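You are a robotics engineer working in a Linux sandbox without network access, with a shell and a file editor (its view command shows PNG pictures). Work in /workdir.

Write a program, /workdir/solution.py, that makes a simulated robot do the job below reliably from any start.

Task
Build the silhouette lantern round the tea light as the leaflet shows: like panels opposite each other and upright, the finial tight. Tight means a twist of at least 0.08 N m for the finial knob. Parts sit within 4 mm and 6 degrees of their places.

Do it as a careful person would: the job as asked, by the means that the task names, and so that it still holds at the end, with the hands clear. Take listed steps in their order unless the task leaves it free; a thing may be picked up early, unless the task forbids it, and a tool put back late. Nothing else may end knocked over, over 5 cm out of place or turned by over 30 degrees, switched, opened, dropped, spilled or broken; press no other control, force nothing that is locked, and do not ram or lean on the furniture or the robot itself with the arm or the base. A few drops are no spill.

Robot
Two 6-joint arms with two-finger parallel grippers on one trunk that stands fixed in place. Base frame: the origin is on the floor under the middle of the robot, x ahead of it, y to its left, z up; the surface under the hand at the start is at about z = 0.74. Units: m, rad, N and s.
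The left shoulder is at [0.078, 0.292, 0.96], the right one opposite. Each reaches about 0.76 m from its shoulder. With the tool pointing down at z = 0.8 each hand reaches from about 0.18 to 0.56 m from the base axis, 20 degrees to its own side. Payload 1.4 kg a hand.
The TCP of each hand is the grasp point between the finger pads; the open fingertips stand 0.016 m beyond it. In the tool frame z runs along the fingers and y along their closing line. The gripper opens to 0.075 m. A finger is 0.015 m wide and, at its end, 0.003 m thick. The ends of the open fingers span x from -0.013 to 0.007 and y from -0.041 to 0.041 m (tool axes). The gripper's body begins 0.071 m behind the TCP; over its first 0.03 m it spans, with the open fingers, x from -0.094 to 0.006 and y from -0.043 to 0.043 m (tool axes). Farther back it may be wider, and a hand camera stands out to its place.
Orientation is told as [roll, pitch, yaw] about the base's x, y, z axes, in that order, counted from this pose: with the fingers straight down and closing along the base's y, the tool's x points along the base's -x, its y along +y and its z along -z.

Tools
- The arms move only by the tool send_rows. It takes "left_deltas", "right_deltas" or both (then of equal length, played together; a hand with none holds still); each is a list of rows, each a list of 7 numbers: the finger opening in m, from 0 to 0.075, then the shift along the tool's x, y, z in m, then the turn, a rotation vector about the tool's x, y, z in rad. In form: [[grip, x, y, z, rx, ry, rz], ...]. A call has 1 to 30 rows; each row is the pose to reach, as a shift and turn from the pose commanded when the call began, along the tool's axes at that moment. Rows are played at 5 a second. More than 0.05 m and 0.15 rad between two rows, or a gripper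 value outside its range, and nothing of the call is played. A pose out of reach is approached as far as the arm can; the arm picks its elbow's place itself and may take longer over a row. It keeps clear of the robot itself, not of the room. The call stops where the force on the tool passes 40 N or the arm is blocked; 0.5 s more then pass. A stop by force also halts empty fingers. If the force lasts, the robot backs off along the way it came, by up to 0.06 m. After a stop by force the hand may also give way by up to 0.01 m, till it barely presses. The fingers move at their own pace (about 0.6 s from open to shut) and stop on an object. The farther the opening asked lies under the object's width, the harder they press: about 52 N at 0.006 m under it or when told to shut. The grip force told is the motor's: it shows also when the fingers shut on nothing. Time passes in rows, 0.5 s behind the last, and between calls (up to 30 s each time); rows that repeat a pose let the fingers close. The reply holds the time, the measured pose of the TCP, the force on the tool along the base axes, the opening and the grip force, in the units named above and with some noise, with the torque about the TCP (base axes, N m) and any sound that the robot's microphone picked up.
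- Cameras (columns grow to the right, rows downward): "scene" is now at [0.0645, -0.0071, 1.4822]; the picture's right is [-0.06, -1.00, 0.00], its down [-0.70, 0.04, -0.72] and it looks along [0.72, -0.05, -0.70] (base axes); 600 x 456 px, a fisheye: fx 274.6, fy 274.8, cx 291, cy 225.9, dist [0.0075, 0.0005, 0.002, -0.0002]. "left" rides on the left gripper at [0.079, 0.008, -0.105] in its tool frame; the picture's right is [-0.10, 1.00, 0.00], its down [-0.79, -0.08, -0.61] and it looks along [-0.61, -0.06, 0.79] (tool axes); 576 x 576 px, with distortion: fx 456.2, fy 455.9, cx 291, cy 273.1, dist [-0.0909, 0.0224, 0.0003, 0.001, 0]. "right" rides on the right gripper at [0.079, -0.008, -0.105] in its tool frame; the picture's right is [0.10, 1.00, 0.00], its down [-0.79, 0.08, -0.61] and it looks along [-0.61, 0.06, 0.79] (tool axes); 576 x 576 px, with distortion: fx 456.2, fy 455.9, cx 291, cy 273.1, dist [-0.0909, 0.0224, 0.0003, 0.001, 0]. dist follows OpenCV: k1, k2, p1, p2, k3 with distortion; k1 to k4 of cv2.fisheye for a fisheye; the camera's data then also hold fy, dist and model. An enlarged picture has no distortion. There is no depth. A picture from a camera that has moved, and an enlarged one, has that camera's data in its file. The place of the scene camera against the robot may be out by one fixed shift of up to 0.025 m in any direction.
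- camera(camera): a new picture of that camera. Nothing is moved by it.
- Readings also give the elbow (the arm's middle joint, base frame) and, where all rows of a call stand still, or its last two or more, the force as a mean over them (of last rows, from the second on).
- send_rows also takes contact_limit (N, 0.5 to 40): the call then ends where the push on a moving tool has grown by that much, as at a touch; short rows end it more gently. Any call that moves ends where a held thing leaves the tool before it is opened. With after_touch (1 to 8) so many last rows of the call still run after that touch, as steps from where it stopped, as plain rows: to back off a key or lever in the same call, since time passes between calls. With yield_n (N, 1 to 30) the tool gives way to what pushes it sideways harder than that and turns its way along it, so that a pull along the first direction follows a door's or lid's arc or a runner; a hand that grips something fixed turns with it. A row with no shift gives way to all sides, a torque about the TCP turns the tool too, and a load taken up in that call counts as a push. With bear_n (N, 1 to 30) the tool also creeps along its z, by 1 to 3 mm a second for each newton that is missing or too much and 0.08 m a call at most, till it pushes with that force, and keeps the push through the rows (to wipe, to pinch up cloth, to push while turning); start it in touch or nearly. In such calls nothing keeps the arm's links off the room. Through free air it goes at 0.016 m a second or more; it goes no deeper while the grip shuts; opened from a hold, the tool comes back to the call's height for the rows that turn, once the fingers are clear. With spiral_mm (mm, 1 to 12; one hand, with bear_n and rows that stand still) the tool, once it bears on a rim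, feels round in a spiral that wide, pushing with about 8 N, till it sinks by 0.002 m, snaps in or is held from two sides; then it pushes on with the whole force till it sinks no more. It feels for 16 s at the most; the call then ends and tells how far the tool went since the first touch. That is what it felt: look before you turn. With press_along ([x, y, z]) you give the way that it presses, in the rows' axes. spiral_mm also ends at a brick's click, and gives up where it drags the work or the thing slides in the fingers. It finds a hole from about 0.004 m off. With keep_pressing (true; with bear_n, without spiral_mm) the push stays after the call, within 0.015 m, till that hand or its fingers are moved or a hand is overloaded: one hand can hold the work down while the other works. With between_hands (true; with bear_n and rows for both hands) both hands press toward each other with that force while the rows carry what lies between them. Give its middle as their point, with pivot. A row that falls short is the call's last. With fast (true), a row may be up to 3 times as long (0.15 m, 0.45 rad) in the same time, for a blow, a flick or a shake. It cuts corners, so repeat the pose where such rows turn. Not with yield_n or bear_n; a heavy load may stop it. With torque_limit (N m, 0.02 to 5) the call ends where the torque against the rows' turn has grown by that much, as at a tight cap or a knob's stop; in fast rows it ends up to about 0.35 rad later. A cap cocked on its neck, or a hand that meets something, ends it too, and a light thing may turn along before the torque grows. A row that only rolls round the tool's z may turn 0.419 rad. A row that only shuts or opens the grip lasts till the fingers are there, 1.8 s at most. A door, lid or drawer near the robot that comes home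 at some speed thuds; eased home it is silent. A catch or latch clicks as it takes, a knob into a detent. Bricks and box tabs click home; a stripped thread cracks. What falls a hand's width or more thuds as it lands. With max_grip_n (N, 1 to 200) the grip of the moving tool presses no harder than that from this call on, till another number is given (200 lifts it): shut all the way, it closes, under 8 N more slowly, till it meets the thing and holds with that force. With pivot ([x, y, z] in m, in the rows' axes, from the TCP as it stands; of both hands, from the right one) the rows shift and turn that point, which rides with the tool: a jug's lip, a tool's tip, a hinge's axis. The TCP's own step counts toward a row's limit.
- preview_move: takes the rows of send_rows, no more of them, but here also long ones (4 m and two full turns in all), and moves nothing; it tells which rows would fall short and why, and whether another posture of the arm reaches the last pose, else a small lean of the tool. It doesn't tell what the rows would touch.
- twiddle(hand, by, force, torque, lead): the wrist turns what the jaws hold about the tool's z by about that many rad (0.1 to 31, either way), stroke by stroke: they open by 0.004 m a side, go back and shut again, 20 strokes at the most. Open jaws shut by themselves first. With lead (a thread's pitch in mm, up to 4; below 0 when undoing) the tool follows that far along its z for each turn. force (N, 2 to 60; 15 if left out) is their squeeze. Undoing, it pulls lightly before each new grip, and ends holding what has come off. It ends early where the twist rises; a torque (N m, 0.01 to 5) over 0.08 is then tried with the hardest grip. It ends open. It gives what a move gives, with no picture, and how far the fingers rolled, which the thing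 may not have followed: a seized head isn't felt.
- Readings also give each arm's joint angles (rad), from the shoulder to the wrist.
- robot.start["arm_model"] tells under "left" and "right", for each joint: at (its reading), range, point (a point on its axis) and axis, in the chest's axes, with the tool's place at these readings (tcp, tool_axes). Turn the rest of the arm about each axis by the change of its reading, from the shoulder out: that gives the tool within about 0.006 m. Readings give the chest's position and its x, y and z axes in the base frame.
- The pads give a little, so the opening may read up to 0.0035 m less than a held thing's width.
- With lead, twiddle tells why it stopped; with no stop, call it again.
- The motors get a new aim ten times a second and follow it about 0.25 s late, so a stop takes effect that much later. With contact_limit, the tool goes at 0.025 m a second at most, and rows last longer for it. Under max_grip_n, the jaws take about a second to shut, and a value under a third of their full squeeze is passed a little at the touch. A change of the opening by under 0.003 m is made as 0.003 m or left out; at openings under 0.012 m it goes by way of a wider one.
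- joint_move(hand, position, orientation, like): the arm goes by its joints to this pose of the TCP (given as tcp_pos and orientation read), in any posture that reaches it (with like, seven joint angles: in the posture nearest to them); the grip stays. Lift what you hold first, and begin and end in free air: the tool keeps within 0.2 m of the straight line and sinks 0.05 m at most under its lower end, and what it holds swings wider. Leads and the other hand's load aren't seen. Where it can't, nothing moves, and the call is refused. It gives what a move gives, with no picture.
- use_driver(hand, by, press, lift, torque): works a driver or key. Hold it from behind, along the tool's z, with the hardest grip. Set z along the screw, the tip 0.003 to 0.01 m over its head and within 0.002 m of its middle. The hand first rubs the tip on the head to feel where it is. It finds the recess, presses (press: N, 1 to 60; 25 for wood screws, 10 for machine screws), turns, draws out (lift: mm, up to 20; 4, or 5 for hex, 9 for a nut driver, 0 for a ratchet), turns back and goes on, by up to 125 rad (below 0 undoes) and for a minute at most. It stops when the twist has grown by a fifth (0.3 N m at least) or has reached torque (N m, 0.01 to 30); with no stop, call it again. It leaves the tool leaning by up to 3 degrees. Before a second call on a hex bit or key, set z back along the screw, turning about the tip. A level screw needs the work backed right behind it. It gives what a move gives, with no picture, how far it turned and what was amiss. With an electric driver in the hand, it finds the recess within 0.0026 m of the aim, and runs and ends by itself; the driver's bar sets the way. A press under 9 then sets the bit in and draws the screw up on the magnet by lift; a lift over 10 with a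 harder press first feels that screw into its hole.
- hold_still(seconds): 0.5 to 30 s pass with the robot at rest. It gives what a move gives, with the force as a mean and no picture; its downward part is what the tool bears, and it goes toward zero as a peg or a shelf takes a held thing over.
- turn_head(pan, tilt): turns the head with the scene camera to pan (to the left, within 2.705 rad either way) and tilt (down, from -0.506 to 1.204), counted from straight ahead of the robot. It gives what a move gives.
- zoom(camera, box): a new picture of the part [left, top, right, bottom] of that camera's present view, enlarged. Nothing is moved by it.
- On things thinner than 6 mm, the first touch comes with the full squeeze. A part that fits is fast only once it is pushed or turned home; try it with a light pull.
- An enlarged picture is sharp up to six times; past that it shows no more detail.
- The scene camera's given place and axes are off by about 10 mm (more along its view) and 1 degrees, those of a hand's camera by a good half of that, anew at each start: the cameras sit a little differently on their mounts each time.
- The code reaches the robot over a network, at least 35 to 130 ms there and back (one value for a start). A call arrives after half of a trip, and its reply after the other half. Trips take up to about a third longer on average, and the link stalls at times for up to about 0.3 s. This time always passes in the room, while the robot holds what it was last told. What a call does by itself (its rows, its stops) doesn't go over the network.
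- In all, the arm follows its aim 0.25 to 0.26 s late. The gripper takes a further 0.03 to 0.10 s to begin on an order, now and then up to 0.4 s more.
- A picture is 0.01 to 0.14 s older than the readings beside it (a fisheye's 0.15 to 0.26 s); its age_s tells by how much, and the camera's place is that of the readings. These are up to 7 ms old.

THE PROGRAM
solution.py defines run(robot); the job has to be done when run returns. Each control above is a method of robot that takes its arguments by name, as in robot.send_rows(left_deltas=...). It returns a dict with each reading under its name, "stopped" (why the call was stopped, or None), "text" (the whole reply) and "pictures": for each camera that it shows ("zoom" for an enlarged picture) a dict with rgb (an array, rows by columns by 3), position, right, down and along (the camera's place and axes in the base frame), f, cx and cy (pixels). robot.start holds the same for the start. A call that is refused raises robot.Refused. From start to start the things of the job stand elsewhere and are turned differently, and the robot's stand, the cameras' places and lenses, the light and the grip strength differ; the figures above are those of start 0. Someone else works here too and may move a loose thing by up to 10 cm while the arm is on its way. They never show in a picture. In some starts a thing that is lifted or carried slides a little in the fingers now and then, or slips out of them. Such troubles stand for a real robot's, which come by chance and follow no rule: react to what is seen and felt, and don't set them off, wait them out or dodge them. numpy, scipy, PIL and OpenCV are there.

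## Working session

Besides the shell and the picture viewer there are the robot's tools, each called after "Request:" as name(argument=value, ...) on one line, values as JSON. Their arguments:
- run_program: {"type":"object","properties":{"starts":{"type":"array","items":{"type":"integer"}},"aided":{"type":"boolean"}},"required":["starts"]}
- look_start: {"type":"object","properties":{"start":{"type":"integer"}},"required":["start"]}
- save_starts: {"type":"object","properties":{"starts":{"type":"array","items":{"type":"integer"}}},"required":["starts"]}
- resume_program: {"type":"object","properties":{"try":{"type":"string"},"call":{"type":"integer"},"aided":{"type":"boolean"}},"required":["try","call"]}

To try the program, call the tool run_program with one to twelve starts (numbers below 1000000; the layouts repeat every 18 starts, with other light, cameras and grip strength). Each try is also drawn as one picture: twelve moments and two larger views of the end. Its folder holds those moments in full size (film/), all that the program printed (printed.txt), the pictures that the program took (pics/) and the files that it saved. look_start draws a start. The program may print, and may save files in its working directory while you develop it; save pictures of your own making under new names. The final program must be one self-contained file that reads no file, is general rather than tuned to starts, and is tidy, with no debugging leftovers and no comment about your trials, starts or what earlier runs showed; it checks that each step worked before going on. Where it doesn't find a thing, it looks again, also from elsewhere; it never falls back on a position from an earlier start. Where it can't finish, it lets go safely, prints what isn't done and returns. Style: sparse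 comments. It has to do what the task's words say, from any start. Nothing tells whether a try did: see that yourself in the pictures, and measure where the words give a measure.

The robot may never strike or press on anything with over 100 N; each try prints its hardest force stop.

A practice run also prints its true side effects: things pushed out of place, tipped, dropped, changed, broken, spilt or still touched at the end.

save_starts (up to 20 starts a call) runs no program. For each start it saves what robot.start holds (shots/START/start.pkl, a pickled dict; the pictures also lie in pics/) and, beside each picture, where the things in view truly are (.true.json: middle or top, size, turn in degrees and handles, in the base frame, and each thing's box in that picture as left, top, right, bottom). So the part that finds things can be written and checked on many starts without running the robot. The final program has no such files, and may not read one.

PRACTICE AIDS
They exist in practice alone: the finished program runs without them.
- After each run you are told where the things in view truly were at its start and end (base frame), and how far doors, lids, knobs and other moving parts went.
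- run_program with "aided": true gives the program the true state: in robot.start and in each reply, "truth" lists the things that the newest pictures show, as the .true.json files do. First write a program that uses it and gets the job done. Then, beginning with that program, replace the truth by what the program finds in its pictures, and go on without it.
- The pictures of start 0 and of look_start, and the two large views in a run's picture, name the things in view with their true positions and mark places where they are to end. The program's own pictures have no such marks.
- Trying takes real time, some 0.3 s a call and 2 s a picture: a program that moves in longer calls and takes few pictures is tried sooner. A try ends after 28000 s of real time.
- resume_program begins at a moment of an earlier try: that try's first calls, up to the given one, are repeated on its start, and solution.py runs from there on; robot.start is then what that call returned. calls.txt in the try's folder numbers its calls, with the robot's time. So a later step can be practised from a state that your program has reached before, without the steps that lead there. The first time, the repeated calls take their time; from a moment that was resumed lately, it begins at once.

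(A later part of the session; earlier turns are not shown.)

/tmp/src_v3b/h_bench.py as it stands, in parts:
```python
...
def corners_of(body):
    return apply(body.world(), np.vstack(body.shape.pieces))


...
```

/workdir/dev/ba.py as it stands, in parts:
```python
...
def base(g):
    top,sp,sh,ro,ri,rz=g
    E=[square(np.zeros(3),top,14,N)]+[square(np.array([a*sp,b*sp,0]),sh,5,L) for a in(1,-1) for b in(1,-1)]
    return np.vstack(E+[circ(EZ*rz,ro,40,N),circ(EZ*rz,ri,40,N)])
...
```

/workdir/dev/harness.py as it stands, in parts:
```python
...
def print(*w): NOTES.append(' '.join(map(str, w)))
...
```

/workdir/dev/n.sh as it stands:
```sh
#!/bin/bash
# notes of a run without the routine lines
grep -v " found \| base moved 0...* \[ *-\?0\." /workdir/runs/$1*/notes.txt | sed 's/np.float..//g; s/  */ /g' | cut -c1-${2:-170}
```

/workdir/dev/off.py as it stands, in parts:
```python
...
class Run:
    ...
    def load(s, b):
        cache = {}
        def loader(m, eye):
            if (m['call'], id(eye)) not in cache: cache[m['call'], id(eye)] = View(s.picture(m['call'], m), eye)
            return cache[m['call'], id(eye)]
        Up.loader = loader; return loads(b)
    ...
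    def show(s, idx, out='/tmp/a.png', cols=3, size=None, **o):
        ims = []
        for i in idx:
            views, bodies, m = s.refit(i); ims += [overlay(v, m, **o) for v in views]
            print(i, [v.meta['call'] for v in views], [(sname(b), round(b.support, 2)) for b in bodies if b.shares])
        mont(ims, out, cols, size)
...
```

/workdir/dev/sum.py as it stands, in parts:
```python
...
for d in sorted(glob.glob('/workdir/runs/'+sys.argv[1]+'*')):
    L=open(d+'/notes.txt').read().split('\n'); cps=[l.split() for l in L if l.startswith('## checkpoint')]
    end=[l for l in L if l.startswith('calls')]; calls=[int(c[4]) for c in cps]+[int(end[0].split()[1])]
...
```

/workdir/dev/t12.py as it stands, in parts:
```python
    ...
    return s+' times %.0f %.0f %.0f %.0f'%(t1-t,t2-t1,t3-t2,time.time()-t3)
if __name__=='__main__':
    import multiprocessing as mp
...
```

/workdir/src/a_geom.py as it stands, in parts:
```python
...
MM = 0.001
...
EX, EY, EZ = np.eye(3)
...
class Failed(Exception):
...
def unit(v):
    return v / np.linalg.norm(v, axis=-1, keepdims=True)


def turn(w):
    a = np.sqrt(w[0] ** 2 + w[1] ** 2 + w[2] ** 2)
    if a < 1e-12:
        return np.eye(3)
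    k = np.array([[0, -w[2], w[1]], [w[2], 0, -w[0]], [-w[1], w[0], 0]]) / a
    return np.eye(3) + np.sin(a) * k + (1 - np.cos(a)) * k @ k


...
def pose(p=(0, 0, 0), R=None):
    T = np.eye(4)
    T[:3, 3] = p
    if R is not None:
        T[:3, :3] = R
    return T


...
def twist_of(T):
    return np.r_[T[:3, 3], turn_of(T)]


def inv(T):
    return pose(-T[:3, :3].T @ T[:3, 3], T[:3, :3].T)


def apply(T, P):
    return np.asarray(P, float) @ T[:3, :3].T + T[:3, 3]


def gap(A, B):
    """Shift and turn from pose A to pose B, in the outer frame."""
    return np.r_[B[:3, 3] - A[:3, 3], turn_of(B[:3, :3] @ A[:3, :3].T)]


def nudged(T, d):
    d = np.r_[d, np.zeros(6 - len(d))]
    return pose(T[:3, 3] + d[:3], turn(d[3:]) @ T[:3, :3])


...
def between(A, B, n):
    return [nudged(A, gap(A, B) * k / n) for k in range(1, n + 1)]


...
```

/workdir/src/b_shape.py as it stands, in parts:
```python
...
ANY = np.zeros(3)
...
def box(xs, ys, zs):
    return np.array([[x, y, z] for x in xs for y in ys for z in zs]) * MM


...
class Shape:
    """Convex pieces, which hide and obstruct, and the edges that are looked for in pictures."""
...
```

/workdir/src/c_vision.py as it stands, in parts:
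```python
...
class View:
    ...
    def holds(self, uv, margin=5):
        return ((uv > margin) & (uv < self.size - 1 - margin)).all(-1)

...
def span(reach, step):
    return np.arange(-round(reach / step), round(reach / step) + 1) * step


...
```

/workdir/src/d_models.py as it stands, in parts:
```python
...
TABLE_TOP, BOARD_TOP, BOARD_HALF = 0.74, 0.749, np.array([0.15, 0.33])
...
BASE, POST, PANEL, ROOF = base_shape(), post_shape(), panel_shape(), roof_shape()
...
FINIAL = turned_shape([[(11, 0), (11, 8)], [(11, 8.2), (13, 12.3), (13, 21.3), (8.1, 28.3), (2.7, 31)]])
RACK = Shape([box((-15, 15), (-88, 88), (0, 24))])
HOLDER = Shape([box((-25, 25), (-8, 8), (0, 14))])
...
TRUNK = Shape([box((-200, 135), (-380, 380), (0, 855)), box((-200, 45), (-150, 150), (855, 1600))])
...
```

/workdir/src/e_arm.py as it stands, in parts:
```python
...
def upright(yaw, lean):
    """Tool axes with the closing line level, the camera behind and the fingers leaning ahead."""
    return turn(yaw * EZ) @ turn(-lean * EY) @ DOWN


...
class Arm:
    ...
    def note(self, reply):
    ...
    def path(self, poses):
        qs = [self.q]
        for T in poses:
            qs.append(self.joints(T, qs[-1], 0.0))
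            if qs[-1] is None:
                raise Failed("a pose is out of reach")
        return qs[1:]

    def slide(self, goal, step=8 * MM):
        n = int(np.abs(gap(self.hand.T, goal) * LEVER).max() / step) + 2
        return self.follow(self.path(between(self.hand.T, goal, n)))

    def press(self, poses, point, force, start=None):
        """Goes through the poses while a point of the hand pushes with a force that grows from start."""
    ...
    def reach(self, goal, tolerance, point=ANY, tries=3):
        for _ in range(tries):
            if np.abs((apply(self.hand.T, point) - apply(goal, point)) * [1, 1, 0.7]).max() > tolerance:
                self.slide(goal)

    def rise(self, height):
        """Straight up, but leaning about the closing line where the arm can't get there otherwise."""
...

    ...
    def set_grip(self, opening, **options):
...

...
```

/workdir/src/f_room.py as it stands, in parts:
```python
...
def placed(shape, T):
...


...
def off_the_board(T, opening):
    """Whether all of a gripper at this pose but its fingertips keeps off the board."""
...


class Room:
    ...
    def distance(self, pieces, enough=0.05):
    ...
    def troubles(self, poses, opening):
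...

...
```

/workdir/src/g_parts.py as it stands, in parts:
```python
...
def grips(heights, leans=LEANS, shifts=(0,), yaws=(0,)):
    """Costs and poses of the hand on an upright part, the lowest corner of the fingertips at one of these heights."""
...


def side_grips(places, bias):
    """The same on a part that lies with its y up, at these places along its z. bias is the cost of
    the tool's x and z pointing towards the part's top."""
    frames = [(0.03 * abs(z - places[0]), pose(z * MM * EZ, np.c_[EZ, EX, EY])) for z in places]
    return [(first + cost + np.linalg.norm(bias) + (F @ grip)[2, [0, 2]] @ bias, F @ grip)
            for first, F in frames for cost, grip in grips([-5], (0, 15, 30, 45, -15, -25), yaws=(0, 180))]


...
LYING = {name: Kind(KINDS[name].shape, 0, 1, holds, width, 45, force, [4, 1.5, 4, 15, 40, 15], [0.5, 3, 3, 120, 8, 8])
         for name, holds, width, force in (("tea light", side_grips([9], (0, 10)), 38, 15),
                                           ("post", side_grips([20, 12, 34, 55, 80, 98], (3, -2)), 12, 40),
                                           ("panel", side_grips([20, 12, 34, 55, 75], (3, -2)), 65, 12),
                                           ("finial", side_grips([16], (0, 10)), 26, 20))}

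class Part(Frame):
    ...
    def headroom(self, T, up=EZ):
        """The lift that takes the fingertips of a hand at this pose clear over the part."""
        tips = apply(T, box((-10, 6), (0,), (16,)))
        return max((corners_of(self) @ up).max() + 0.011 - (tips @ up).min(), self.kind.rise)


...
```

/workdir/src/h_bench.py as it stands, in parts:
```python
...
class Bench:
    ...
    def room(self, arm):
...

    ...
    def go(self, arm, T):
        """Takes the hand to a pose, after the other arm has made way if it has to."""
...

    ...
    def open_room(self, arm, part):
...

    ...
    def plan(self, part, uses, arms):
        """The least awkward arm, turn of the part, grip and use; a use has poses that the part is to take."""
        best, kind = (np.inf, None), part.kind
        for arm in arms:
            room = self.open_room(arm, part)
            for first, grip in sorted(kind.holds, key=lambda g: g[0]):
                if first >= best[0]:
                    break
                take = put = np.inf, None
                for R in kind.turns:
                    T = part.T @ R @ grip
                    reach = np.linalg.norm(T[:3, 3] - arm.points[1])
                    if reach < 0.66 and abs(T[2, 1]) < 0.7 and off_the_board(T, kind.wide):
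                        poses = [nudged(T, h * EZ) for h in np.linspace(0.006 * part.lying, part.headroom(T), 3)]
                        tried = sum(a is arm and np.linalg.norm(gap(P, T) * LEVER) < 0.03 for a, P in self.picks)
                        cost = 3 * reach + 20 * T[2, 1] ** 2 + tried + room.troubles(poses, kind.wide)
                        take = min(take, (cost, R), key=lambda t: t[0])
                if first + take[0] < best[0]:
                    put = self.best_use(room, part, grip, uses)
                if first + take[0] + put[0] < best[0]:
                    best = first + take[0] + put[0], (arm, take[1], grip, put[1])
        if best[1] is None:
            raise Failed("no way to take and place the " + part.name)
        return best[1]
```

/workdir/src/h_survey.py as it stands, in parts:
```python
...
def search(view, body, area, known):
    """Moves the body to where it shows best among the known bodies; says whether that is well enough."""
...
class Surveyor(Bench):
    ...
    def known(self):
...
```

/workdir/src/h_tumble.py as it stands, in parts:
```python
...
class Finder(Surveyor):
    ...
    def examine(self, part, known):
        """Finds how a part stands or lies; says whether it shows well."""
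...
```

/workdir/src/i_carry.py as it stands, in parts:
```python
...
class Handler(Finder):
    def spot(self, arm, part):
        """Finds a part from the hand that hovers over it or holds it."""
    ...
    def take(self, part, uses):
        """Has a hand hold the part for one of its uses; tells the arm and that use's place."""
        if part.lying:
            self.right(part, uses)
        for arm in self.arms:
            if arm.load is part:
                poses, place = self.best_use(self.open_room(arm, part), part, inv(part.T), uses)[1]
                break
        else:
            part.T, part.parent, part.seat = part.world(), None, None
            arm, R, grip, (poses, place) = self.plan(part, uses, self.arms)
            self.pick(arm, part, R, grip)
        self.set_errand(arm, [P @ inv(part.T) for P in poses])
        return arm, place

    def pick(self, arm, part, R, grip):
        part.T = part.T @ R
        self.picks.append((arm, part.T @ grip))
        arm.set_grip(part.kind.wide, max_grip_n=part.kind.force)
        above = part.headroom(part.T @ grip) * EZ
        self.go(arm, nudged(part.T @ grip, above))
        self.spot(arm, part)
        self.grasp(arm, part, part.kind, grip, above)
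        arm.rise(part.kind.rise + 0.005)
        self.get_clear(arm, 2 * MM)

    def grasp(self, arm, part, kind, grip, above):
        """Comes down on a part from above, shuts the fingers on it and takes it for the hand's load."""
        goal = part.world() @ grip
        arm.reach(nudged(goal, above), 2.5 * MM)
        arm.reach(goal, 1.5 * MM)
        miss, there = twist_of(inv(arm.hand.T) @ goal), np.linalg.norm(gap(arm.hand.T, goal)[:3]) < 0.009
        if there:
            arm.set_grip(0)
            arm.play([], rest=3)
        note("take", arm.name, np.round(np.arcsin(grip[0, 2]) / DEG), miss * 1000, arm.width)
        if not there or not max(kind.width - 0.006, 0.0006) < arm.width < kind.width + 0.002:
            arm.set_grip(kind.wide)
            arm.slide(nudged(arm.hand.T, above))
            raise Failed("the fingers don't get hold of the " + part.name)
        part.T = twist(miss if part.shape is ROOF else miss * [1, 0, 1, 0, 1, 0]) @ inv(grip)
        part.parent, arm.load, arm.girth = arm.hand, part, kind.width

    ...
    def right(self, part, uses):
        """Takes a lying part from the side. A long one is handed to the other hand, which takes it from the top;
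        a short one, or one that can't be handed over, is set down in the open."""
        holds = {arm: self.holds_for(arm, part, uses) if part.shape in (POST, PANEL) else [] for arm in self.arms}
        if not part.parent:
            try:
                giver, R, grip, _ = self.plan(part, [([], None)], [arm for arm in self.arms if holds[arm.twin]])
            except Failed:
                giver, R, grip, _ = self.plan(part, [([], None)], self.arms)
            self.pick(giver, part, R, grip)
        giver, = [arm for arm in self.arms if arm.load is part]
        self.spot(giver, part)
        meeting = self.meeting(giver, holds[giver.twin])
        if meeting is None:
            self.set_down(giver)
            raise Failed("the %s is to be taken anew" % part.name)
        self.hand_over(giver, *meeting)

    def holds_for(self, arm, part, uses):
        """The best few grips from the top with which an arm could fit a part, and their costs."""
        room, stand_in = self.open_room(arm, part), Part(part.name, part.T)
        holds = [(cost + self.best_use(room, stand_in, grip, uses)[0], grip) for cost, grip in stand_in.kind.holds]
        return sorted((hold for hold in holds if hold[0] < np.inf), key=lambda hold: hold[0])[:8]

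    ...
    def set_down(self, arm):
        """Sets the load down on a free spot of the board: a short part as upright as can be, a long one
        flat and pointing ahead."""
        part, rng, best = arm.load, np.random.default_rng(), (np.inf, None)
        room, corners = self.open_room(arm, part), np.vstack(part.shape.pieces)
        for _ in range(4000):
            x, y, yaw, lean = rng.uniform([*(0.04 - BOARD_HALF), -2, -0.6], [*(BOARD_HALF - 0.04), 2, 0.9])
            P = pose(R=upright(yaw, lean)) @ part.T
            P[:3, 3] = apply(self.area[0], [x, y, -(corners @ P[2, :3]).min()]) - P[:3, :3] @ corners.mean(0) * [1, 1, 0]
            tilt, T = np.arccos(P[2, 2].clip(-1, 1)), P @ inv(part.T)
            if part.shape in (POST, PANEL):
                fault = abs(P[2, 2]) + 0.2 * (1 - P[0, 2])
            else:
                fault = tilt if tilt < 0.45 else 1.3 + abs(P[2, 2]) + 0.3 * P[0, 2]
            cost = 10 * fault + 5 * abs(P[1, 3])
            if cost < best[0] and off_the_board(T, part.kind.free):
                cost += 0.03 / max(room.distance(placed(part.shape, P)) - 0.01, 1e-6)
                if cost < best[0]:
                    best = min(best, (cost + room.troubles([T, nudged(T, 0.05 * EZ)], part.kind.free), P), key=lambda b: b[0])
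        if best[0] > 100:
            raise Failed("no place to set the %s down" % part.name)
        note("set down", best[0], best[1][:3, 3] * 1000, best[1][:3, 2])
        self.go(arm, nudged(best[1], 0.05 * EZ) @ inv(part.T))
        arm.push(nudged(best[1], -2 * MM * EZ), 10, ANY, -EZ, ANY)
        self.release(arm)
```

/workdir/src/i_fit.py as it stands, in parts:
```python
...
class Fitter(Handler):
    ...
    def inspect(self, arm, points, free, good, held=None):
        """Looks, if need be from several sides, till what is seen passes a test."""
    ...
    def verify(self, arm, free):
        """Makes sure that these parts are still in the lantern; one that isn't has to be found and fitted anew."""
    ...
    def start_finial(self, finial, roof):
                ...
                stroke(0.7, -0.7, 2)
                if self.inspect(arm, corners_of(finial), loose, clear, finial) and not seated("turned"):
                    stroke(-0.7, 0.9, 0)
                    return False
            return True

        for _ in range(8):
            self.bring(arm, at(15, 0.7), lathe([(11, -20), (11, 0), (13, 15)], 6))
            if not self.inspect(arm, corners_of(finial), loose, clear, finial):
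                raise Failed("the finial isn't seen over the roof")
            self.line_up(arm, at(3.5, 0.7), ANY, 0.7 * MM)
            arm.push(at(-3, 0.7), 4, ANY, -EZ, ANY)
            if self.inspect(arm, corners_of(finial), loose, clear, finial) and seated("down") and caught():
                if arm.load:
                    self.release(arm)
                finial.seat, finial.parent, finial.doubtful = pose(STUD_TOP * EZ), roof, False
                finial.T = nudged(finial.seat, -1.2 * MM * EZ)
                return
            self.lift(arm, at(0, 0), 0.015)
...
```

```bash
cd /workdir && cat > /tmp/e.py <<'E'
from dev.ed import *
sub('src/e_arm.py','''        for _ in range(tries):
            if np.abs((apply(self.hand.T, point) - apply(goal, point)) * [1, 1, 0.7]).max() > tolerance:
                self.slide(goal)
''','''        """Tells how far a point of the hand is left from its place."""
        def miss():
            return np.abs((apply(self.hand.T, point) - apply(goal, point)) * [1, 1, 0.7]).max()

        for _ in range(tries):
            if miss() > tolerance:
                self.slide(goal)
        return miss()
''')
sub('src/h_bench.py','''        if best[1] is None:
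            raise Failed("no way to take and place the " + part.name)
        return best[1]''','''        return best[1]''')
sub('src/h_bench.py','''"""The least awkward arm, turn of the part, grip and use; a use has poses that the part is to take."""''','''"""The least awkward arm, turn of the part, grip and use, or None; a use has poses that the part is to take."""''')
sub('src/i_carry.py','''            arm, R, grip, (poses, place) = self.plan(part, uses, self.arms)
            self.pick(arm, part, R, grip)
''','''            plan = self.plan(part, uses, self.arms)
            if plan is None:
                raise Failed("no way to take and place the " + part.name)
            arm, R, grip, (poses, place) = plan
            self.pick(part, arm, R, grip)
''')
sub('src/i_carry.py','def pick(self, arm, part, R, grip):','def pick(self, part, arm, R, grip):')
sub('src/i_carry.py','''        arm.reach(nudged(goal, above), 2.5 * MM)
        arm.reach(goal, 1.5 * MM)
        miss, there = twist_of(inv(arm.hand.T) @ goal), np.linalg.norm(gap(arm.hand.T, goal)[:3]) < 0.009
''','''        if arm.reach(nudged(goal, above), 2.5 * MM) > 7 * MM:
            raise Failed("the hand doesn't get over the " + part.name)
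        there = arm.reach(goal, 1.5 * MM) < 7 * MM
        miss = twist_of(inv(arm.hand.T) @ goal)
''')
sub('src/i_carry.py','''            try:
                giver, R, grip, _ = self.plan(part, [([], None)], [arm for arm in self.arms if holds[arm.twin]])
            except Failed:
                giver, R, grip, _ = self.plan(part, [([], None)], self.arms)
            self.pick(giver, part, R, grip)
''','''            givers, anywhere = [arm for arm in self.arms if holds[arm.twin]], [([], None)]
            plan = self.plan(part, anywhere, givers) or self.plan(part, anywhere, self.arms)
            if plan is None:
                self.draw_out(part)
                raise Failed("the %s lay where it couldn't be taken" % part.name)
            self.pick(part, *plan[:3])
''')
sub('src/i_carry.py','''    def holds_for(self''','''    def plan_drawing(self, part):
        """An arm, its pose on a lying part and a level shift that brings the part into the open."""
        rng, best, corners = np.random.default_rng(), (np.inf, None), np.vstack(part.shape.pieces)
        rooms, shifts = [self.open_room(arm, part) for arm in self.arms], []
        for angle, length in product(span(np.pi, np.pi / 12), (0.05, 0.08)):
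            shift = length * turn(angle * EZ)[0]
            clear = [rooms[0].distance(placed(part.shape, nudged(part.T, k * shift))) for k in np.linspace(0, 1, 5)]
            if min(clear) > min(clear[0], 0.004) - 2 * MM:
                stray = np.abs(apply(inv(self.area[0]), corners_of(part).mean(0) + shift)[:2]) - BOARD_HALF
                shifts.append((100 * (0.05 - clear[-1]) + 10 * length + 30 * max(stray.max(), 0), shift))
        for _ in range(3000 * bool(shifts)):
            room, (cost, shift) = rooms[rng.integers(2)], shifts[rng.integers(len(shifts))]
            along, yaw, lean, roll = rng.uniform([0.1, -2, -0.3, -0.5], [0.9, 2, 0.9, 0.5])
            point = apply(part.T, [0, corners[:, 1].max(), along * part.height])
            R, lever = upright(yaw, lean) @ turn(roll * EX), point - corners_of(part).mean(0)
            T = pose(point - R @ max(apply(np.eye(4), FINGERTIPS), key=lambda tip: -R[2] @ tip), R)
            cost += lean ** 2 + roll ** 2 + 30 * np.linalg.norm(lever) - 30 * lever @ unit(shift)
            if cost < best[0] and off_the_board(T, 0):
                cost += room.troubles([nudged(T, d) for d in (0.04 * EZ, 0.004 * EZ, shift / 2, shift)], 0)
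                best = min(best, (cost, (room.arm, inv(part.T) @ T, shift)), key=lambda b: b[0])
        note("draw", best[0], best[1] and (best[1][0].name, best[1][1][:3, 2:].T, best[1][2]))
        return best[1]

    def draw_out(self, part):
        """Draws a lying part along the board, under the shut fingertips."""
        plan = self.plan_drawing(part)
        if plan:
            arm, hold, shift = plan
            arm.set_grip(0, max_grip_n=10)
            self.go(arm, nudged(part.T @ hold, 0.04 * EZ))
            self.spot(arm, part)
            T, part.doubtful = part.T @ hold, True
            if arm.reach(nudged(T, 0.01 * EZ), 1.5 * MM) < 7 * MM:
                arm.press(between(arm.hand.T, T, 5), ANY, -4 * EZ, ANY)
                arm.press(between(T, nudged(T, shift), 12), ANY, unit(shift) - 4 * EZ, -4 * EZ)
            arm.rise(0.04)

    def holds_for(self''')
sub('src/i_carry.py','apply(np.eye(4), FINGERTIPS)','FINGERTIPS')
sub('src/g_parts.py','apply(T, box((-10, 6), (0,), (16,)))','apply(T, FINGERTIPS)')
sub('src/d_models.py','''RACK = Shape(''','''FINGERTIPS = box((-9, 5), (0,), (15.5,))
RACK = Shape(''')
sub('src/g_parts.py','''def side_grips(places, bias):
    """The same on a part that lies with its y up, at these places along its z. bias is the cost of
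    the tool's x and z pointing towards the part's top."""''','''def side_grips(places, depth, bias):
    """The same on a part that lies with its y up, at these places along its z and so far below it. bias is
    the cost of the tool's x and z pointing towards the part's top."""''')
sub('src/g_parts.py','grips([-5], (0, 15','grips([-depth], (0, 15')
sub('src/g_parts.py','side_grips([9], (0, 10))','side_grips([9], 11, (0, 10))')
sub('src/g_parts.py','side_grips([16], (0, 10))','side_grips([16], 8, (0, 10))')
sub('src/g_parts.py','80, 98], (3, -2))','80, 98], 5, (3, -2))')
sub('src/g_parts.py','55, 75], (3, -2))','55, 75], 5, (3, -2))')
sub('src/i_carry.py','''            cost = 10 * fault + 5 * abs(P[1, 3])
''','''            cost = 10 * fault + 5 * abs(P[1, 3]) + 20 * max(0, 0.17 - np.linalg.norm(gap(P, self.base.T)[:2]))
''')
sub('src/i_fit.py','''            if not self.inspect(arm, corners_of(finial), loose, clear, finial):
                raise''','''            if not self.inspect(arm, corners_of(finial), loose, clear, finial):
                self.verify(arm, loose)
                raise''')
E
PYTHONPATH=/workdir python3 /tmp/e.py; grep -n "def span" -A4 src/*.py; for s in 83 86; do dev/n.sh 032_start$s 150 | grep -n "checkpoint\|examined\|TROUBLE" | tail -22 | head -12; done; cat dev/resume.py
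```

```text
src/c_vision.py:147:def span(reach, step):
src/c_vision.py-148-    return np.arange(-round(reach / step), round(reach / step) + 1) * step
src/c_vision.py-149-
src/c_vision.py-150-
src/c_vision.py-151-def seek(views, body, bodies, poses, soft=0.6):
164:## checkpoint 4+++ call 907 t 2250.5
166: 927 f154 examined post [(0.18), (0.41)] [ 66.7 42.2 -11. ] -0.17
168: 933 f156 examined post [(0.19), (0.29)] [ 56.9 50.4 -23.7] -0.0444
172: 943 f158 examined post [(0.43), (0.25)] [ 64. 45.2 -21.5] -0.0381
177: 954 f160 examined post [(0.11), (0.55)] [-52.2 59.3 -8.7] -0.0025
179: 954 f160 TROUBLE no way to take and place the post
180:## checkpoint 4++++ call 966 t 2419.0
182: 986 f162 examined post [(0.17), (0.76)] [ 69.3 44. -24.3] 0.0098
184: 986 f162 TROUBLE no way to take and place the post
185:## checkpoint 4+++++ call 998 t 2499.0
187:1017 f164 examined post [(0.18), (0.69)] [ 80.8 -64.5 -25.3] -0.0149
190:1020 f165 TROUBLE the post isn't where it was
105: 503 f204 TROUBLE no way to take and place the panel
106:## checkpoint 6++ call 515 t 1083.6
107: 524 f206 examined panel [(0.16), (0.91)] [ 87.3 15. -22.2] 0.0059
109: 524 f206 TROUBLE no way to take and place the panel
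110:## checkpoint 6+++ call 536 t 1154.0
111: 545 f208 examined panel [(0.15), (0.91)] [ 86.9 14.9 -22.4] 0.0054
113: 545 f208 TROUBLE no way to take and place the panel
114:## checkpoint 6++++ call 557 t 1223.1
115: 566 f210 examined panel [(0.17), (0.9)] [ 87.2 14.9 -22.4] 0.0057
117: 566 f210 TROUBLE no way to take and place the panel
118:## checkpoint 6+++++ call 578 t 1293.1
119: 587 f212 examined panel [(0.15), (0.9)] [ 87.4 14.9 -22.6] 0.0052
import sys,pickle,glob,base64,zlib,os
d=sorted(glob.glob('/workdir/runs/'+sys.argv[1]+'*'))[-1]
S=pickle.load(open(d+'/log.pkl','rb'))['states']
if len(sys.argv)<4: print({k:v[0] for k,v in S.items()}); sys.exit()
open('/tmp/state.py','w').write('STATE = %r\n'%base64.b64encode(zlib.compress(pickle.dumps(S[sys.argv[2]]))))
os.system('/workdir/build.sh /tmp/state.py '+' '.join(sys.argv[3:])); print(os.path.basename(d),'call',S[sys.argv[2]][0])
```

```bash
cd /workdir && dev/n.sh 032_start83 150 | sed -n 95,215p | grep "checkpoint\|examined\|TROUBLE\|tumbled\|DROP\|take\|spot" | head -70; sed -n 70,110p dev/harness.py
```

```text
 551 f93 spot post 0.72 [ 3.9 -1.2 -0.1 1.6 0.7 -0.1]
 556 f93 take left 20.0 [ 0.9 0.8 -1.7 2.2 4.4 7.1] 0.0114
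## checkpoint 3 call 582 t 1433.0
 582 f111 TROUBLE no way to take and place the post
## checkpoint 3+ call 594 t 1451.7
 604 f111 tumbled post 0.41 [496.2 -52.9 779. ] 0.77
 613 f113 examined post [(0.16), (0.4)] [ 78.3 -63.9 -24.2] 0.11
 613 f113 tumbled post 0.28 [425.2 1.1 768.5] -0.32
 619 f115 examined post [(0.29), (0.34)] [55.8 59.6 -9.1] -0.0482
 621 f115 tumbled post 0.16 [502.5 149.1 752.8] -0.0224
 621 f115 tumbled post 0.17 [500.7 183.7 756.5] 0.0267
 623 f115 tumbled post 0.23 [505.5 -95.4 758.1] 0.0677
 630 f117 examined post [(0.22), (0.61)] [ 67.4 40.7 -20.7] -0.0014
 630 f117 TROUBLE no way to take and place the post
## checkpoint 3++ call 642 t 1586.9
 652 f117 tumbled post 0.39 [490.4 -52.4 787.3] 0.77
 661 f119 examined post [(0.18), (0.39)] [ 69. 43.2 -12.9] -0.19
 661 f119 tumbled post 0.26 [ 198.5 -462.8 748.9] 0.0343
 667 f121 examined post [(0.26), (0.51)] [-253. -331.5 -8.9] 0.92
 667 f121 TROUBLE no way to take and place the post
## checkpoint 3+++ call 678 t 1682.9
 688 f121 tumbled post 0.43 [497.1 -53.4 777.5] 0.76
 697 f123 examined post [(0.13), (0.63)] [ 67.3 43.8 -19.9] 0.0046
 697 f123 TROUBLE no way to take and place the post
## checkpoint 3++++ call 709 t 1761.0
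 719 f123 tumbled post 0.44 [498.9 -53.8 774.8] 0.75
 728 f125 examined post [(0.15), (0.64)] [ 68.1 43. -21.6] -0.0085
 728 f125 TROUBLE no way to take and place the post
## checkpoint 3+++++ call 740 t 1840.7
 750 f125 tumbled post 0.43 [498.4 -53.9 776.6] 0.76
 759 f127 examined post [(0.18), (0.78)] [ 67.8 45.6 -23.5] -0.0162
 759 f127 TROUBLE no way to take and place the post
## checkpoint 3++++++ call 771 t 1919.5
 782 f127 tumbled post 0.38 [489.7 -58.5 789. ] 0.78
 789 f129 examined post [(0.23), (0.6)] [ 68.1 47.1 -22.3] -0.0428
 794 f130 spot post 0.85 [-0.4 1.6 -0.5 1.2 -1.7 -0.1]
 802 f130 take left 20.0 [-2. 0.7 -0.4 -0.2 -3.2 -2.2] 0.0116
## checkpoint 4 call 826 t 2037.0
 826 f146 TROUBLE no way to take and place the post
## checkpoint 4+ call 838 t 2056.6
 848 f146 tumbled post 0.43 [498.5 -53.6 775.8] 0.76
 857 f148 examined post [(0.15), (0.48)] [ 77.7 -64.2 -23. ] 0.1
 857 f148 tumbled post 0.29 [ 500. -114.7 774. ] 0.81
 864 f150 examined post [(0.23), (0.66)] [ 67.6 43.3 -20.5] 0.0049
 864 f150 TROUBLE no way to take and place the post
## checkpoint 4++ call 876 t 2164.9
 886 f150 tumbled post 0.44 [499. -53.4 774.5] 0.75
 895 f152 examined post [(0.14), (0.58)] [ 69.5 43.9 -26.9] 0.0047
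 895 f152 TROUBLE no way to take and place the post
## checkpoint 4+++ call 907 t 2250.5
 918 f152 tumbled post 0.42 [495.2 -52.3 780.1] 0.76
 927 f154 examined post [(0.18), (0.41)] [ 66.7 42.2 -11. ] -0.17
 927 f154 tumbled post 0.25 [419.2 1. 772.1] -0.31
 933 f156 examined post [(0.19), (0.29)] [ 56.9 50.4 -23.7] -0.0444
 935 f156 tumbled post 0.16 [443.8 16.8 764.3] 0.38
 935 f156 tumbled post 0.18 [474.5 5.7 760.3] 0.15
 937 f156 tumbled post 0.23 [506.8 -48.5 752.8] -0.0589
 943 f158 examined post [(0.43), (0.25)] [ 64. 45.2 -21.5] -0.0381
 943 f158 tumbled post 0.19 [ 421.5 -110.6 752.6] 0.1
 945 f158 tumbled post 0.16 [476.1 -26. 749.5] 0.0025
 945 f158 tumbled post 0.15 [474.3 -80.2 768.1] 0.34
 947 f158 tumbled post 0.22 [440.4 2.5 755.1] 0.14
 954 f160 examined post [(0.11), (0.55)] [-52.2 59.3 -8.7] -0.0025
 954 f160 TROUBLE no way to take and place the post
## checkpoint 4++++ call 966 t 2419.0
 977 f160 tumbled post 0.44 [500.5 -53.4 772.6] 0.74
 986 f162 examined post [(0.17), (0.76)] [ 69.3 44. -24.3] 0.0098
 986 f162 TROUBLE no way to take and place the post
## checkpoint 4+++++ call 998 t 2499.0
1008 f162 tumbled post 0.38 [490.1 -57. 787.6] 0.76
    if scale != 1: im = im.resize((int(im.width * scale), int(im.height * scale)), Image.BICUBIC)
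    d = ImageDraw.Draw(im)
    for v, body, E, found, normal, weight, span, noise in matches:
        if v is view:
            uv = v.pixels(apply(body.world(), E[:, :3])); ok = (abs(((uv - found) * normal).sum(1)) < 1.5 * noise) & (weight > .3)
            for (x, y), o in zip((uv + .5) * scale, ok): d.rectangle([x - .5, y - .5, x + .5, y + .5], fill=(0, 255, 255) if o else (255, 0, 0))
    return np.array(im)
STATES = {}
def checkpoint(name, job):
    STATES[name] = (job.robot.n, dumps(job)); print('## checkpoint', name, 'call', job.robot.n, 't', job.robot.t)
def run(robot):
    rec = Rec(robot); Up.robot = REC[0] = rec; t = time.process_time()
    try:
        dev_main(rec)
    except Exception:
        print(traceback.format_exc())
    finally:
        print('calls', rec.n, 'cpu', round(time.process_time() - t), 'fits', len(FITS))
        open('notes.txt', 'w').write('\n'.join(NOTES) + '\n'); import builtins; builtins.print(NOTES[-2:][0][-300:])
        pickle.dump(dict(log=LOG, fits=FITS, states=STATES, follows=FOLLOWS), open('log.pkl', 'wb'))

def truth_pose(t, lift):
    return pose(np.array(t['centre']) - [0, 0, lift], turn(t['yaw'] * DEG * EZ))
def from_truth(job):
    tr = {}
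    for t in job.robot.truth: tr.setdefault(t['name'], []).append(t)
    c = np.mean([t['centre'] for t in tr['corner post']], 0) * [1, 1, 0] + [-.055, -.1995, .775] if 'lantern base' not in tr else np.array(tr['lantern base'][0]['centre']) + [0, 0, .01]; z = c - [0, 0, .026]
    job.base = Frame(pose(c), shape=BASE)
    job.posts = [Part('post', pose(z + [.055, .132 + .045 * k, 0])) for k in range(4)]
    at = [(.083, -.15), (-.007, -.25), (.083, -.25), (-.007, -.15)]; Q = turn(90 * DEG * EZ)
    job.panels = [Part('panel', pose(z + [x, y, 0], Q)) for x, y in at]
    job.holders = [Frame(pose(z + [x, y, 0], Q), shape=HOLDER) for x, y in at]
    job.rack = Frame(pose(z + [.055, .1995, 0]), shape=RACK)
    job.roof = Part('roof', truth_pose(tr['lantern roof'][0], .027))
    job.light = Part('tea light', truth_pose(tr['battery tea light'][0], .017))
    job.finial = Part('finial', truth_pose(tr['finial knob'][0], .015))
    job.leaflet = Frame(pose(z + [.17, 0, -.009], turn(15 * DEG * EY)), shape=Shape([box((0, 100), (-260, 260), (0, 275))]))
    job.board = Frame(pose(z), shape=BOARD); job.light.T = pose(job.light.T[:3, 3]); job.finial.T = pose(job.finial.T[:3, 3])
    job.things = [job.base, Frame(job.base.T, shape=HOLES), job.board, job.rack, job.leaflet, job.roof, job.light, job.finial] + job.posts + job.panels + job.holders
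def true_of(robot, name, near):
    return min(((t['centre'], t['yaw'], t['tilt']) for t in robot.truth if t['name'] == name), key=lambda t: np.linalg.norm(t[0] - near), default=None)
```

```bash
cd /workdir && cat > /tmp/q.py <<'E'
from dev.off import *
r=Run('032_start83')
p=Image.open(r.dir+'/pano604.png') if os.path.exists(r.dir+'/pano604.png') else None
print(sorted(glob.glob(r.dir+'/pano*'))[:6])
r.show([111,112,127,128],cols=4,size=420)
E
PYTHONPATH=/workdir python3 /tmp/q.py; ls runs/032_start83/pano*
```

```text
['/workdir/runs/032_start83/pano1008.png', '/workdir/runs/032_start83/pano1037.png', '/workdir/runs/032_start83/pano1047.png', '/workdir/runs/032_start83/pano1074.png', '/workdir/runs/032_start83/pano1084.png', '/workdir/runs/032_start83/pano1105.png']
111 [608, 613] [('POST', np.float64(0.16))]
112 [608, 613] [('POST', np.float64(0.4))]
127 [786, 789] [('POST', np.float64(0.23))]
128 [786, 789] [('POST', np.float64(0.6))]
runs/032_start83/pano1008.png
runs/032_start83/pano1037.png
runs/032_start83/pano1047.png
runs/032_start83/pano1074.png
runs/032_start83/pano1084.png
runs/032_start83/pano1105.png
runs/032_start83/pano1115.png
runs/032_start83/pano115.png
runs/032_start83/pano12.png
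runs/032_start83/pano125.png
runs/032_start83/pano146.png
runs/032_start83/pano156.png
runs/032_start83/pano177.png
runs/032_start83/pano188.png
runs/032_start83/pano217.png
runs/032_start83/pano227.png
runs/032_start83/pano248.png
runs/032_start83/pano258.png
runs/032_start83/pano279.png
runs/032_start83/pano289.png
runs/032_start83/pano354.png
runs/032_start83/pano364.png
runs/032_start83/pano385.png
runs/032_start83/pano395.png
runs/032_start83/pano416.png
runs/032_start83/pano426.png
runs/032_start83/pano461.png
runs/032_start83/pano471.png
runs/032_start83/pano492.png
runs/032_start83/pano502.png
runs/032_start83/pano529.png
runs/032_start83/pano539.png
runs/032_start83/pano594.png
runs/032_start83/pano604.png
runs/032_start83/pano642.png
runs/032_start83/pano652.png
runs/032_start83/pano678.png
runs/032_start83/pano688.png
runs/032_start83/pano709.png
runs/032_start83/pano719.png
runs/032_start83/pano740.png
runs/032_start83/pano750.png
runs/032_start83/pano771.png
runs/032_start83/pano782.png
runs/032_start83/pano838.png
runs/032_start83/pano848.png
runs/032_start83/pano876.png
runs/032_start83/pano886.png
runs/032_start83/pano907.png
runs/032_start83/pano918.png
runs/032_start83/pano966.png
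runs/032_start83/pano977.png
runs/032_start83/pano998.png
```

View /tmp/a.png

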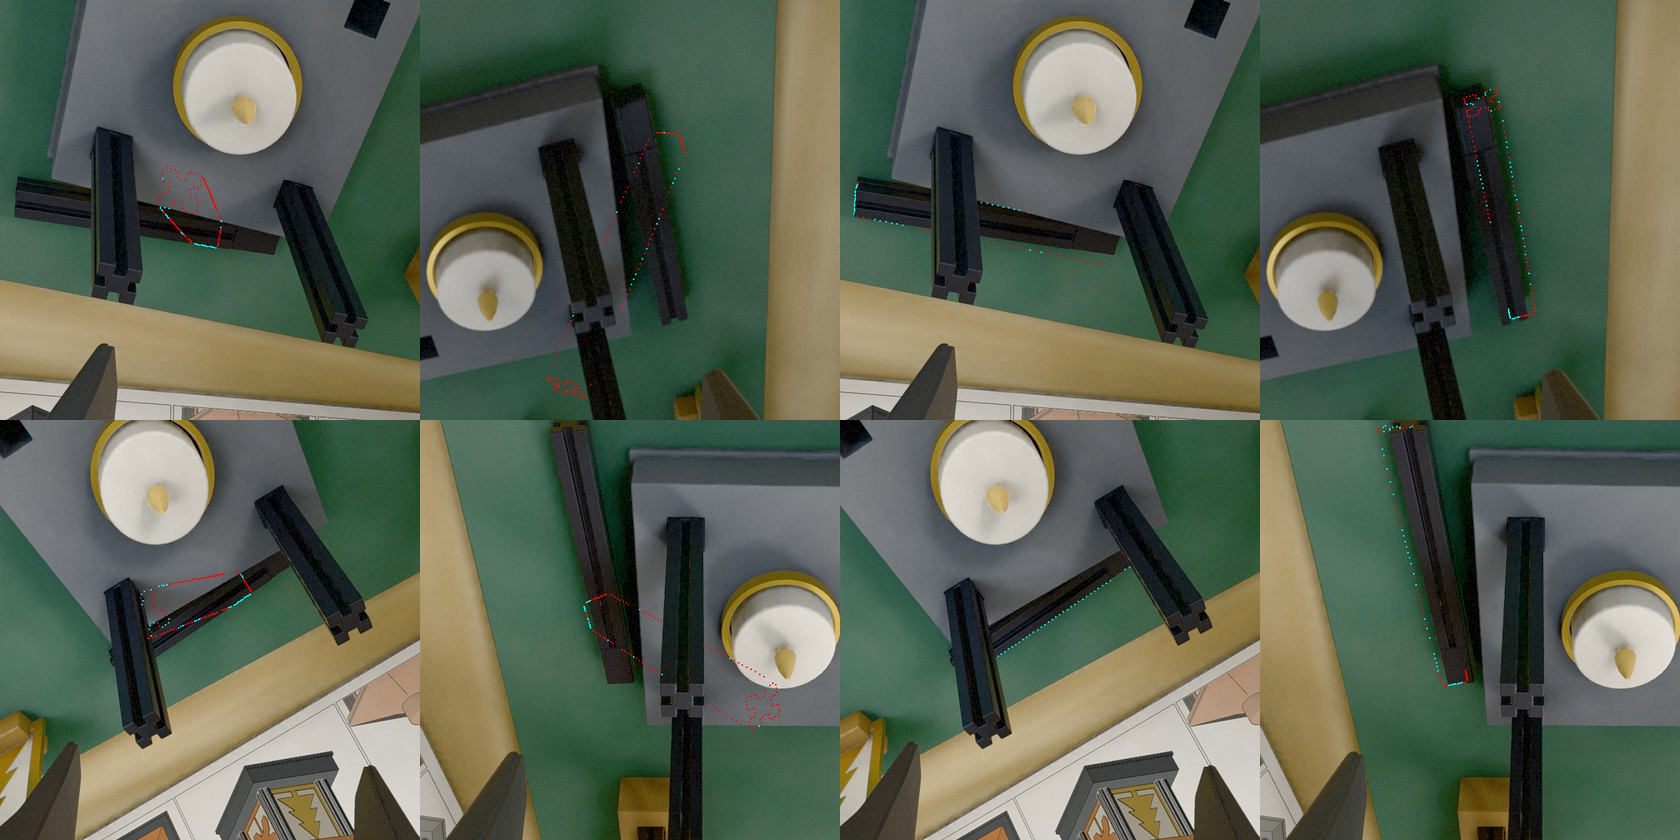

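```bash
cd /workdir && cat > dev/t14.py <<'E'
from dev.off import *
import re, multiprocessing as mp
np.set_printoptions(precision=1,suppress=True,linewidth=200)
def cases(pat):
    r=Run(pat)
    return [(pat,int(m[1])-2,m[2]) for l in open(r.dir+'/notes.txt') for m in [re.search(r' f(\d+) examined (.*)',l)] if m]
RUNS={}
def one(c):
    pat,i,old=c; r=RUNS.setdefault(pat,None) or Run(pat); RUNS[pat]=r
    views,bodies,reach,k=r.load(r.fits[i]); part=k['pairs'][0][1]
    job=Finder.__new__(Finder); job.things=[b for b in bodies if b.shape is not TRUNK and not getattr(b.shape,'made',None)]
    job.base=next(b for b in bodies if b.shape is BASE); job.bodies=lambda: bodies
    for v in views: v.eye.spread=None
    part.spread=None
    job.two_views=lambda p: views
    out=[]; globals()['note']=lambda *w: out.append(w)
    import dev.off as o; o.note=lambda *w: out.append(w)
    ok=job.examine(part,[b for b in job.things if b in job.known() and b is not part])
    w=[x for x in out if x[0]=='examined'][0]
    return '%s f%d %s %s mid %s axis %s | old %s'%(pat[-2:],i,ok,w[2],(corners_of(part).mean(0)-job.base.T[:3,3])*1000,part.T[:3,2]*10,re.sub(r'np.float64| +',' ',old)[:34])
if __name__=='__main__':
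    C=[c for p in sys.argv[2:] for c in cases(p)]; C=C[eval('np.s_[%s]'%sys.argv[1])]
    with mp.Pool(2) as P:
        for s in P.imap(one,C): print(s,flush=True)
E
export OMP_NUM_THREADS=1; time PYTHONPATH=/workdir python3 dev/t14.py -22: 032_start83
```

```text
83 f111 True [np.float64(0.16), np.float64(0.54)] mid [ 71.5   6.4 -22.6] axis [ 1.  -9.9 -0.2] | old post [ (0.16),  (0.4)] [ 78.3 -63.
83 f113 False [np.float64(0.29), np.float64(0.48)] mid [-13.4  59.4  -6.6] axis [ 9.5  0.1 -3.2] | old post [ (0.29),  (0.34)] [55.8 59.6
83 f115 True [np.float64(0.22), np.float64(0.69)] mid [ 70.5   6.7 -19.7] axis [  0.9 -10.    0.1] | old post [ (0.22),  (0.61)] [ 67.4 40.
83 f117 True [np.float64(0.18), np.float64(0.51)] mid [ 69.2   5.  -14.9] axis [  0.8 -10.    0.2] | old post [ (0.18),  (0.39)] [ 69. 43.2
83 f119 False [np.float64(0.26), np.float64(0.28)] mid [-240.1 -404.4  -26.2] axis [-0.  10.   0.3] | old post [ (0.26),  (0.51)] [-253. -33
83 f121 True [np.float64(0.13), np.float64(0.64)] mid [ 72.4   5.9 -24.2] axis [  1.  -10.   -0.1] | old post [ (0.13),  (0.63)] [ 67.3 43.
83 f123 True [np.float64(0.15), np.float64(0.5)] mid [ 72.2   5.9 -23.8] axis [ 1.  -9.9 -1.2] | old post [ (0.15),  (0.64)] [ 68.1 43.
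83 f125 True [np.float64(0.18), np.float64(0.51)] mid [ 70.    5.9 -18.4] axis [  0.9 -10.    0. ] | old post [ (0.18),  (0.78)] [ 67.8 45.
83 f127 False [np.float64(0.23), np.float64(0.42)] mid [51.1 -0.1 13.9] axis [-5.6 -2.6  7.8] | old post [ (0.23),  (0.6)] [ 68.1 47.1
83 f146 True [np.float64(0.15), np.float64(0.74)] mid [ 71.7   8.3 -25.1] axis [  0.9 -10.    0.1] | old post [ (0.15),  (0.48)] [ 77.7 -64
83 f148 False [np.float64(0.23), np.float64(0.47)] mid [ 61.4 -56.4  -1.1] axis [-5.8  1.1  8.1] | old post [ (0.23),  (0.66)] [ 67.6 43.
83 f150 True [np.float64(0.14), np.float64(0.65)] mid [ 73.8   6.1 -28.1] axis [  0.9 -10.   -0. ] | old post [ (0.14),  (0.58)] [ 69.5 43.
83 f152 True [np.float64(0.18), np.float64(0.56)] mid [ 72.    6.9 -22.1] axis [ 1.3 -9.9 -0.7] | old post [ (0.18),  (0.41)] [ 66.7 42.
83 f154 False [np.float64(0.19), np.float64(0.0)] mid [-19.4  59.3  -3. ] axis [ 9.5  0.1 -3.1] | old post [ (0.19),  (0.29)] [ 56.9 50.
83 f156 False [np.float64(0.43), np.float64(0.32)] mid [ 68.2   9.8 -22.3] axis [ 1.5 -9.9 -0.6] | old post [ (0.43),  (0.25)] [ 64. 45.2
83 f158 False [np.float64(0.11), np.float64(0.4)] mid [  1.8  60.8 -20. ] axis [-9.6  2.4  1.4] | old post [ (0.11),  (0.55)] [-52.2 59.
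83 f160 True [np.float64(0.17), np.float64(0.84)] mid [ 71.4   7.6 -23.8] axis [  0.8 -10.    0.2] | old post [ (0.17),  (0.76)] [ 69.3 44.
83 f162 True [np.float64(0.18), np.float64(0.6)] mid [ 77.2 -26.3 -26.1] axis [-1.4  9.9  0.9] | old post [ (0.18),  (0.69)] [ 80.8 -64
83 f165 False [np.float64(0.13), np.float64(0.4)] mid [42.8 -9.8 24.7] axis [ 5.4  3.3 -7.7] | old post [ (0.13),  (0.3)] [ 76.5 -66.
83 f167 True [np.float64(0.28), np.float64(0.5)] mid [16.8 62.4 -2.2] axis [-10.  -0.  -0.] | old post [ (0.28),  (0.59)] [-52.3 60.
83 f169 True [np.float64(0.15), np.float64(0.73)] mid [ 69.1 -24.5 -15.6] axis [-0.7 10.  -0.7] | old post [ (0.15),  (0.65)] [ 77.6 -64
83 f171 True [np.float64(0.15), np.float64(0.66)] mid [ 74.    5.5 -27.9] axis [  0.8 -10.    0.2] | old post [ (0.15),  (0.76)] [ 70.4 44.
real	0m34.949s
user	1m5.636s
sys	0m1.946s
```

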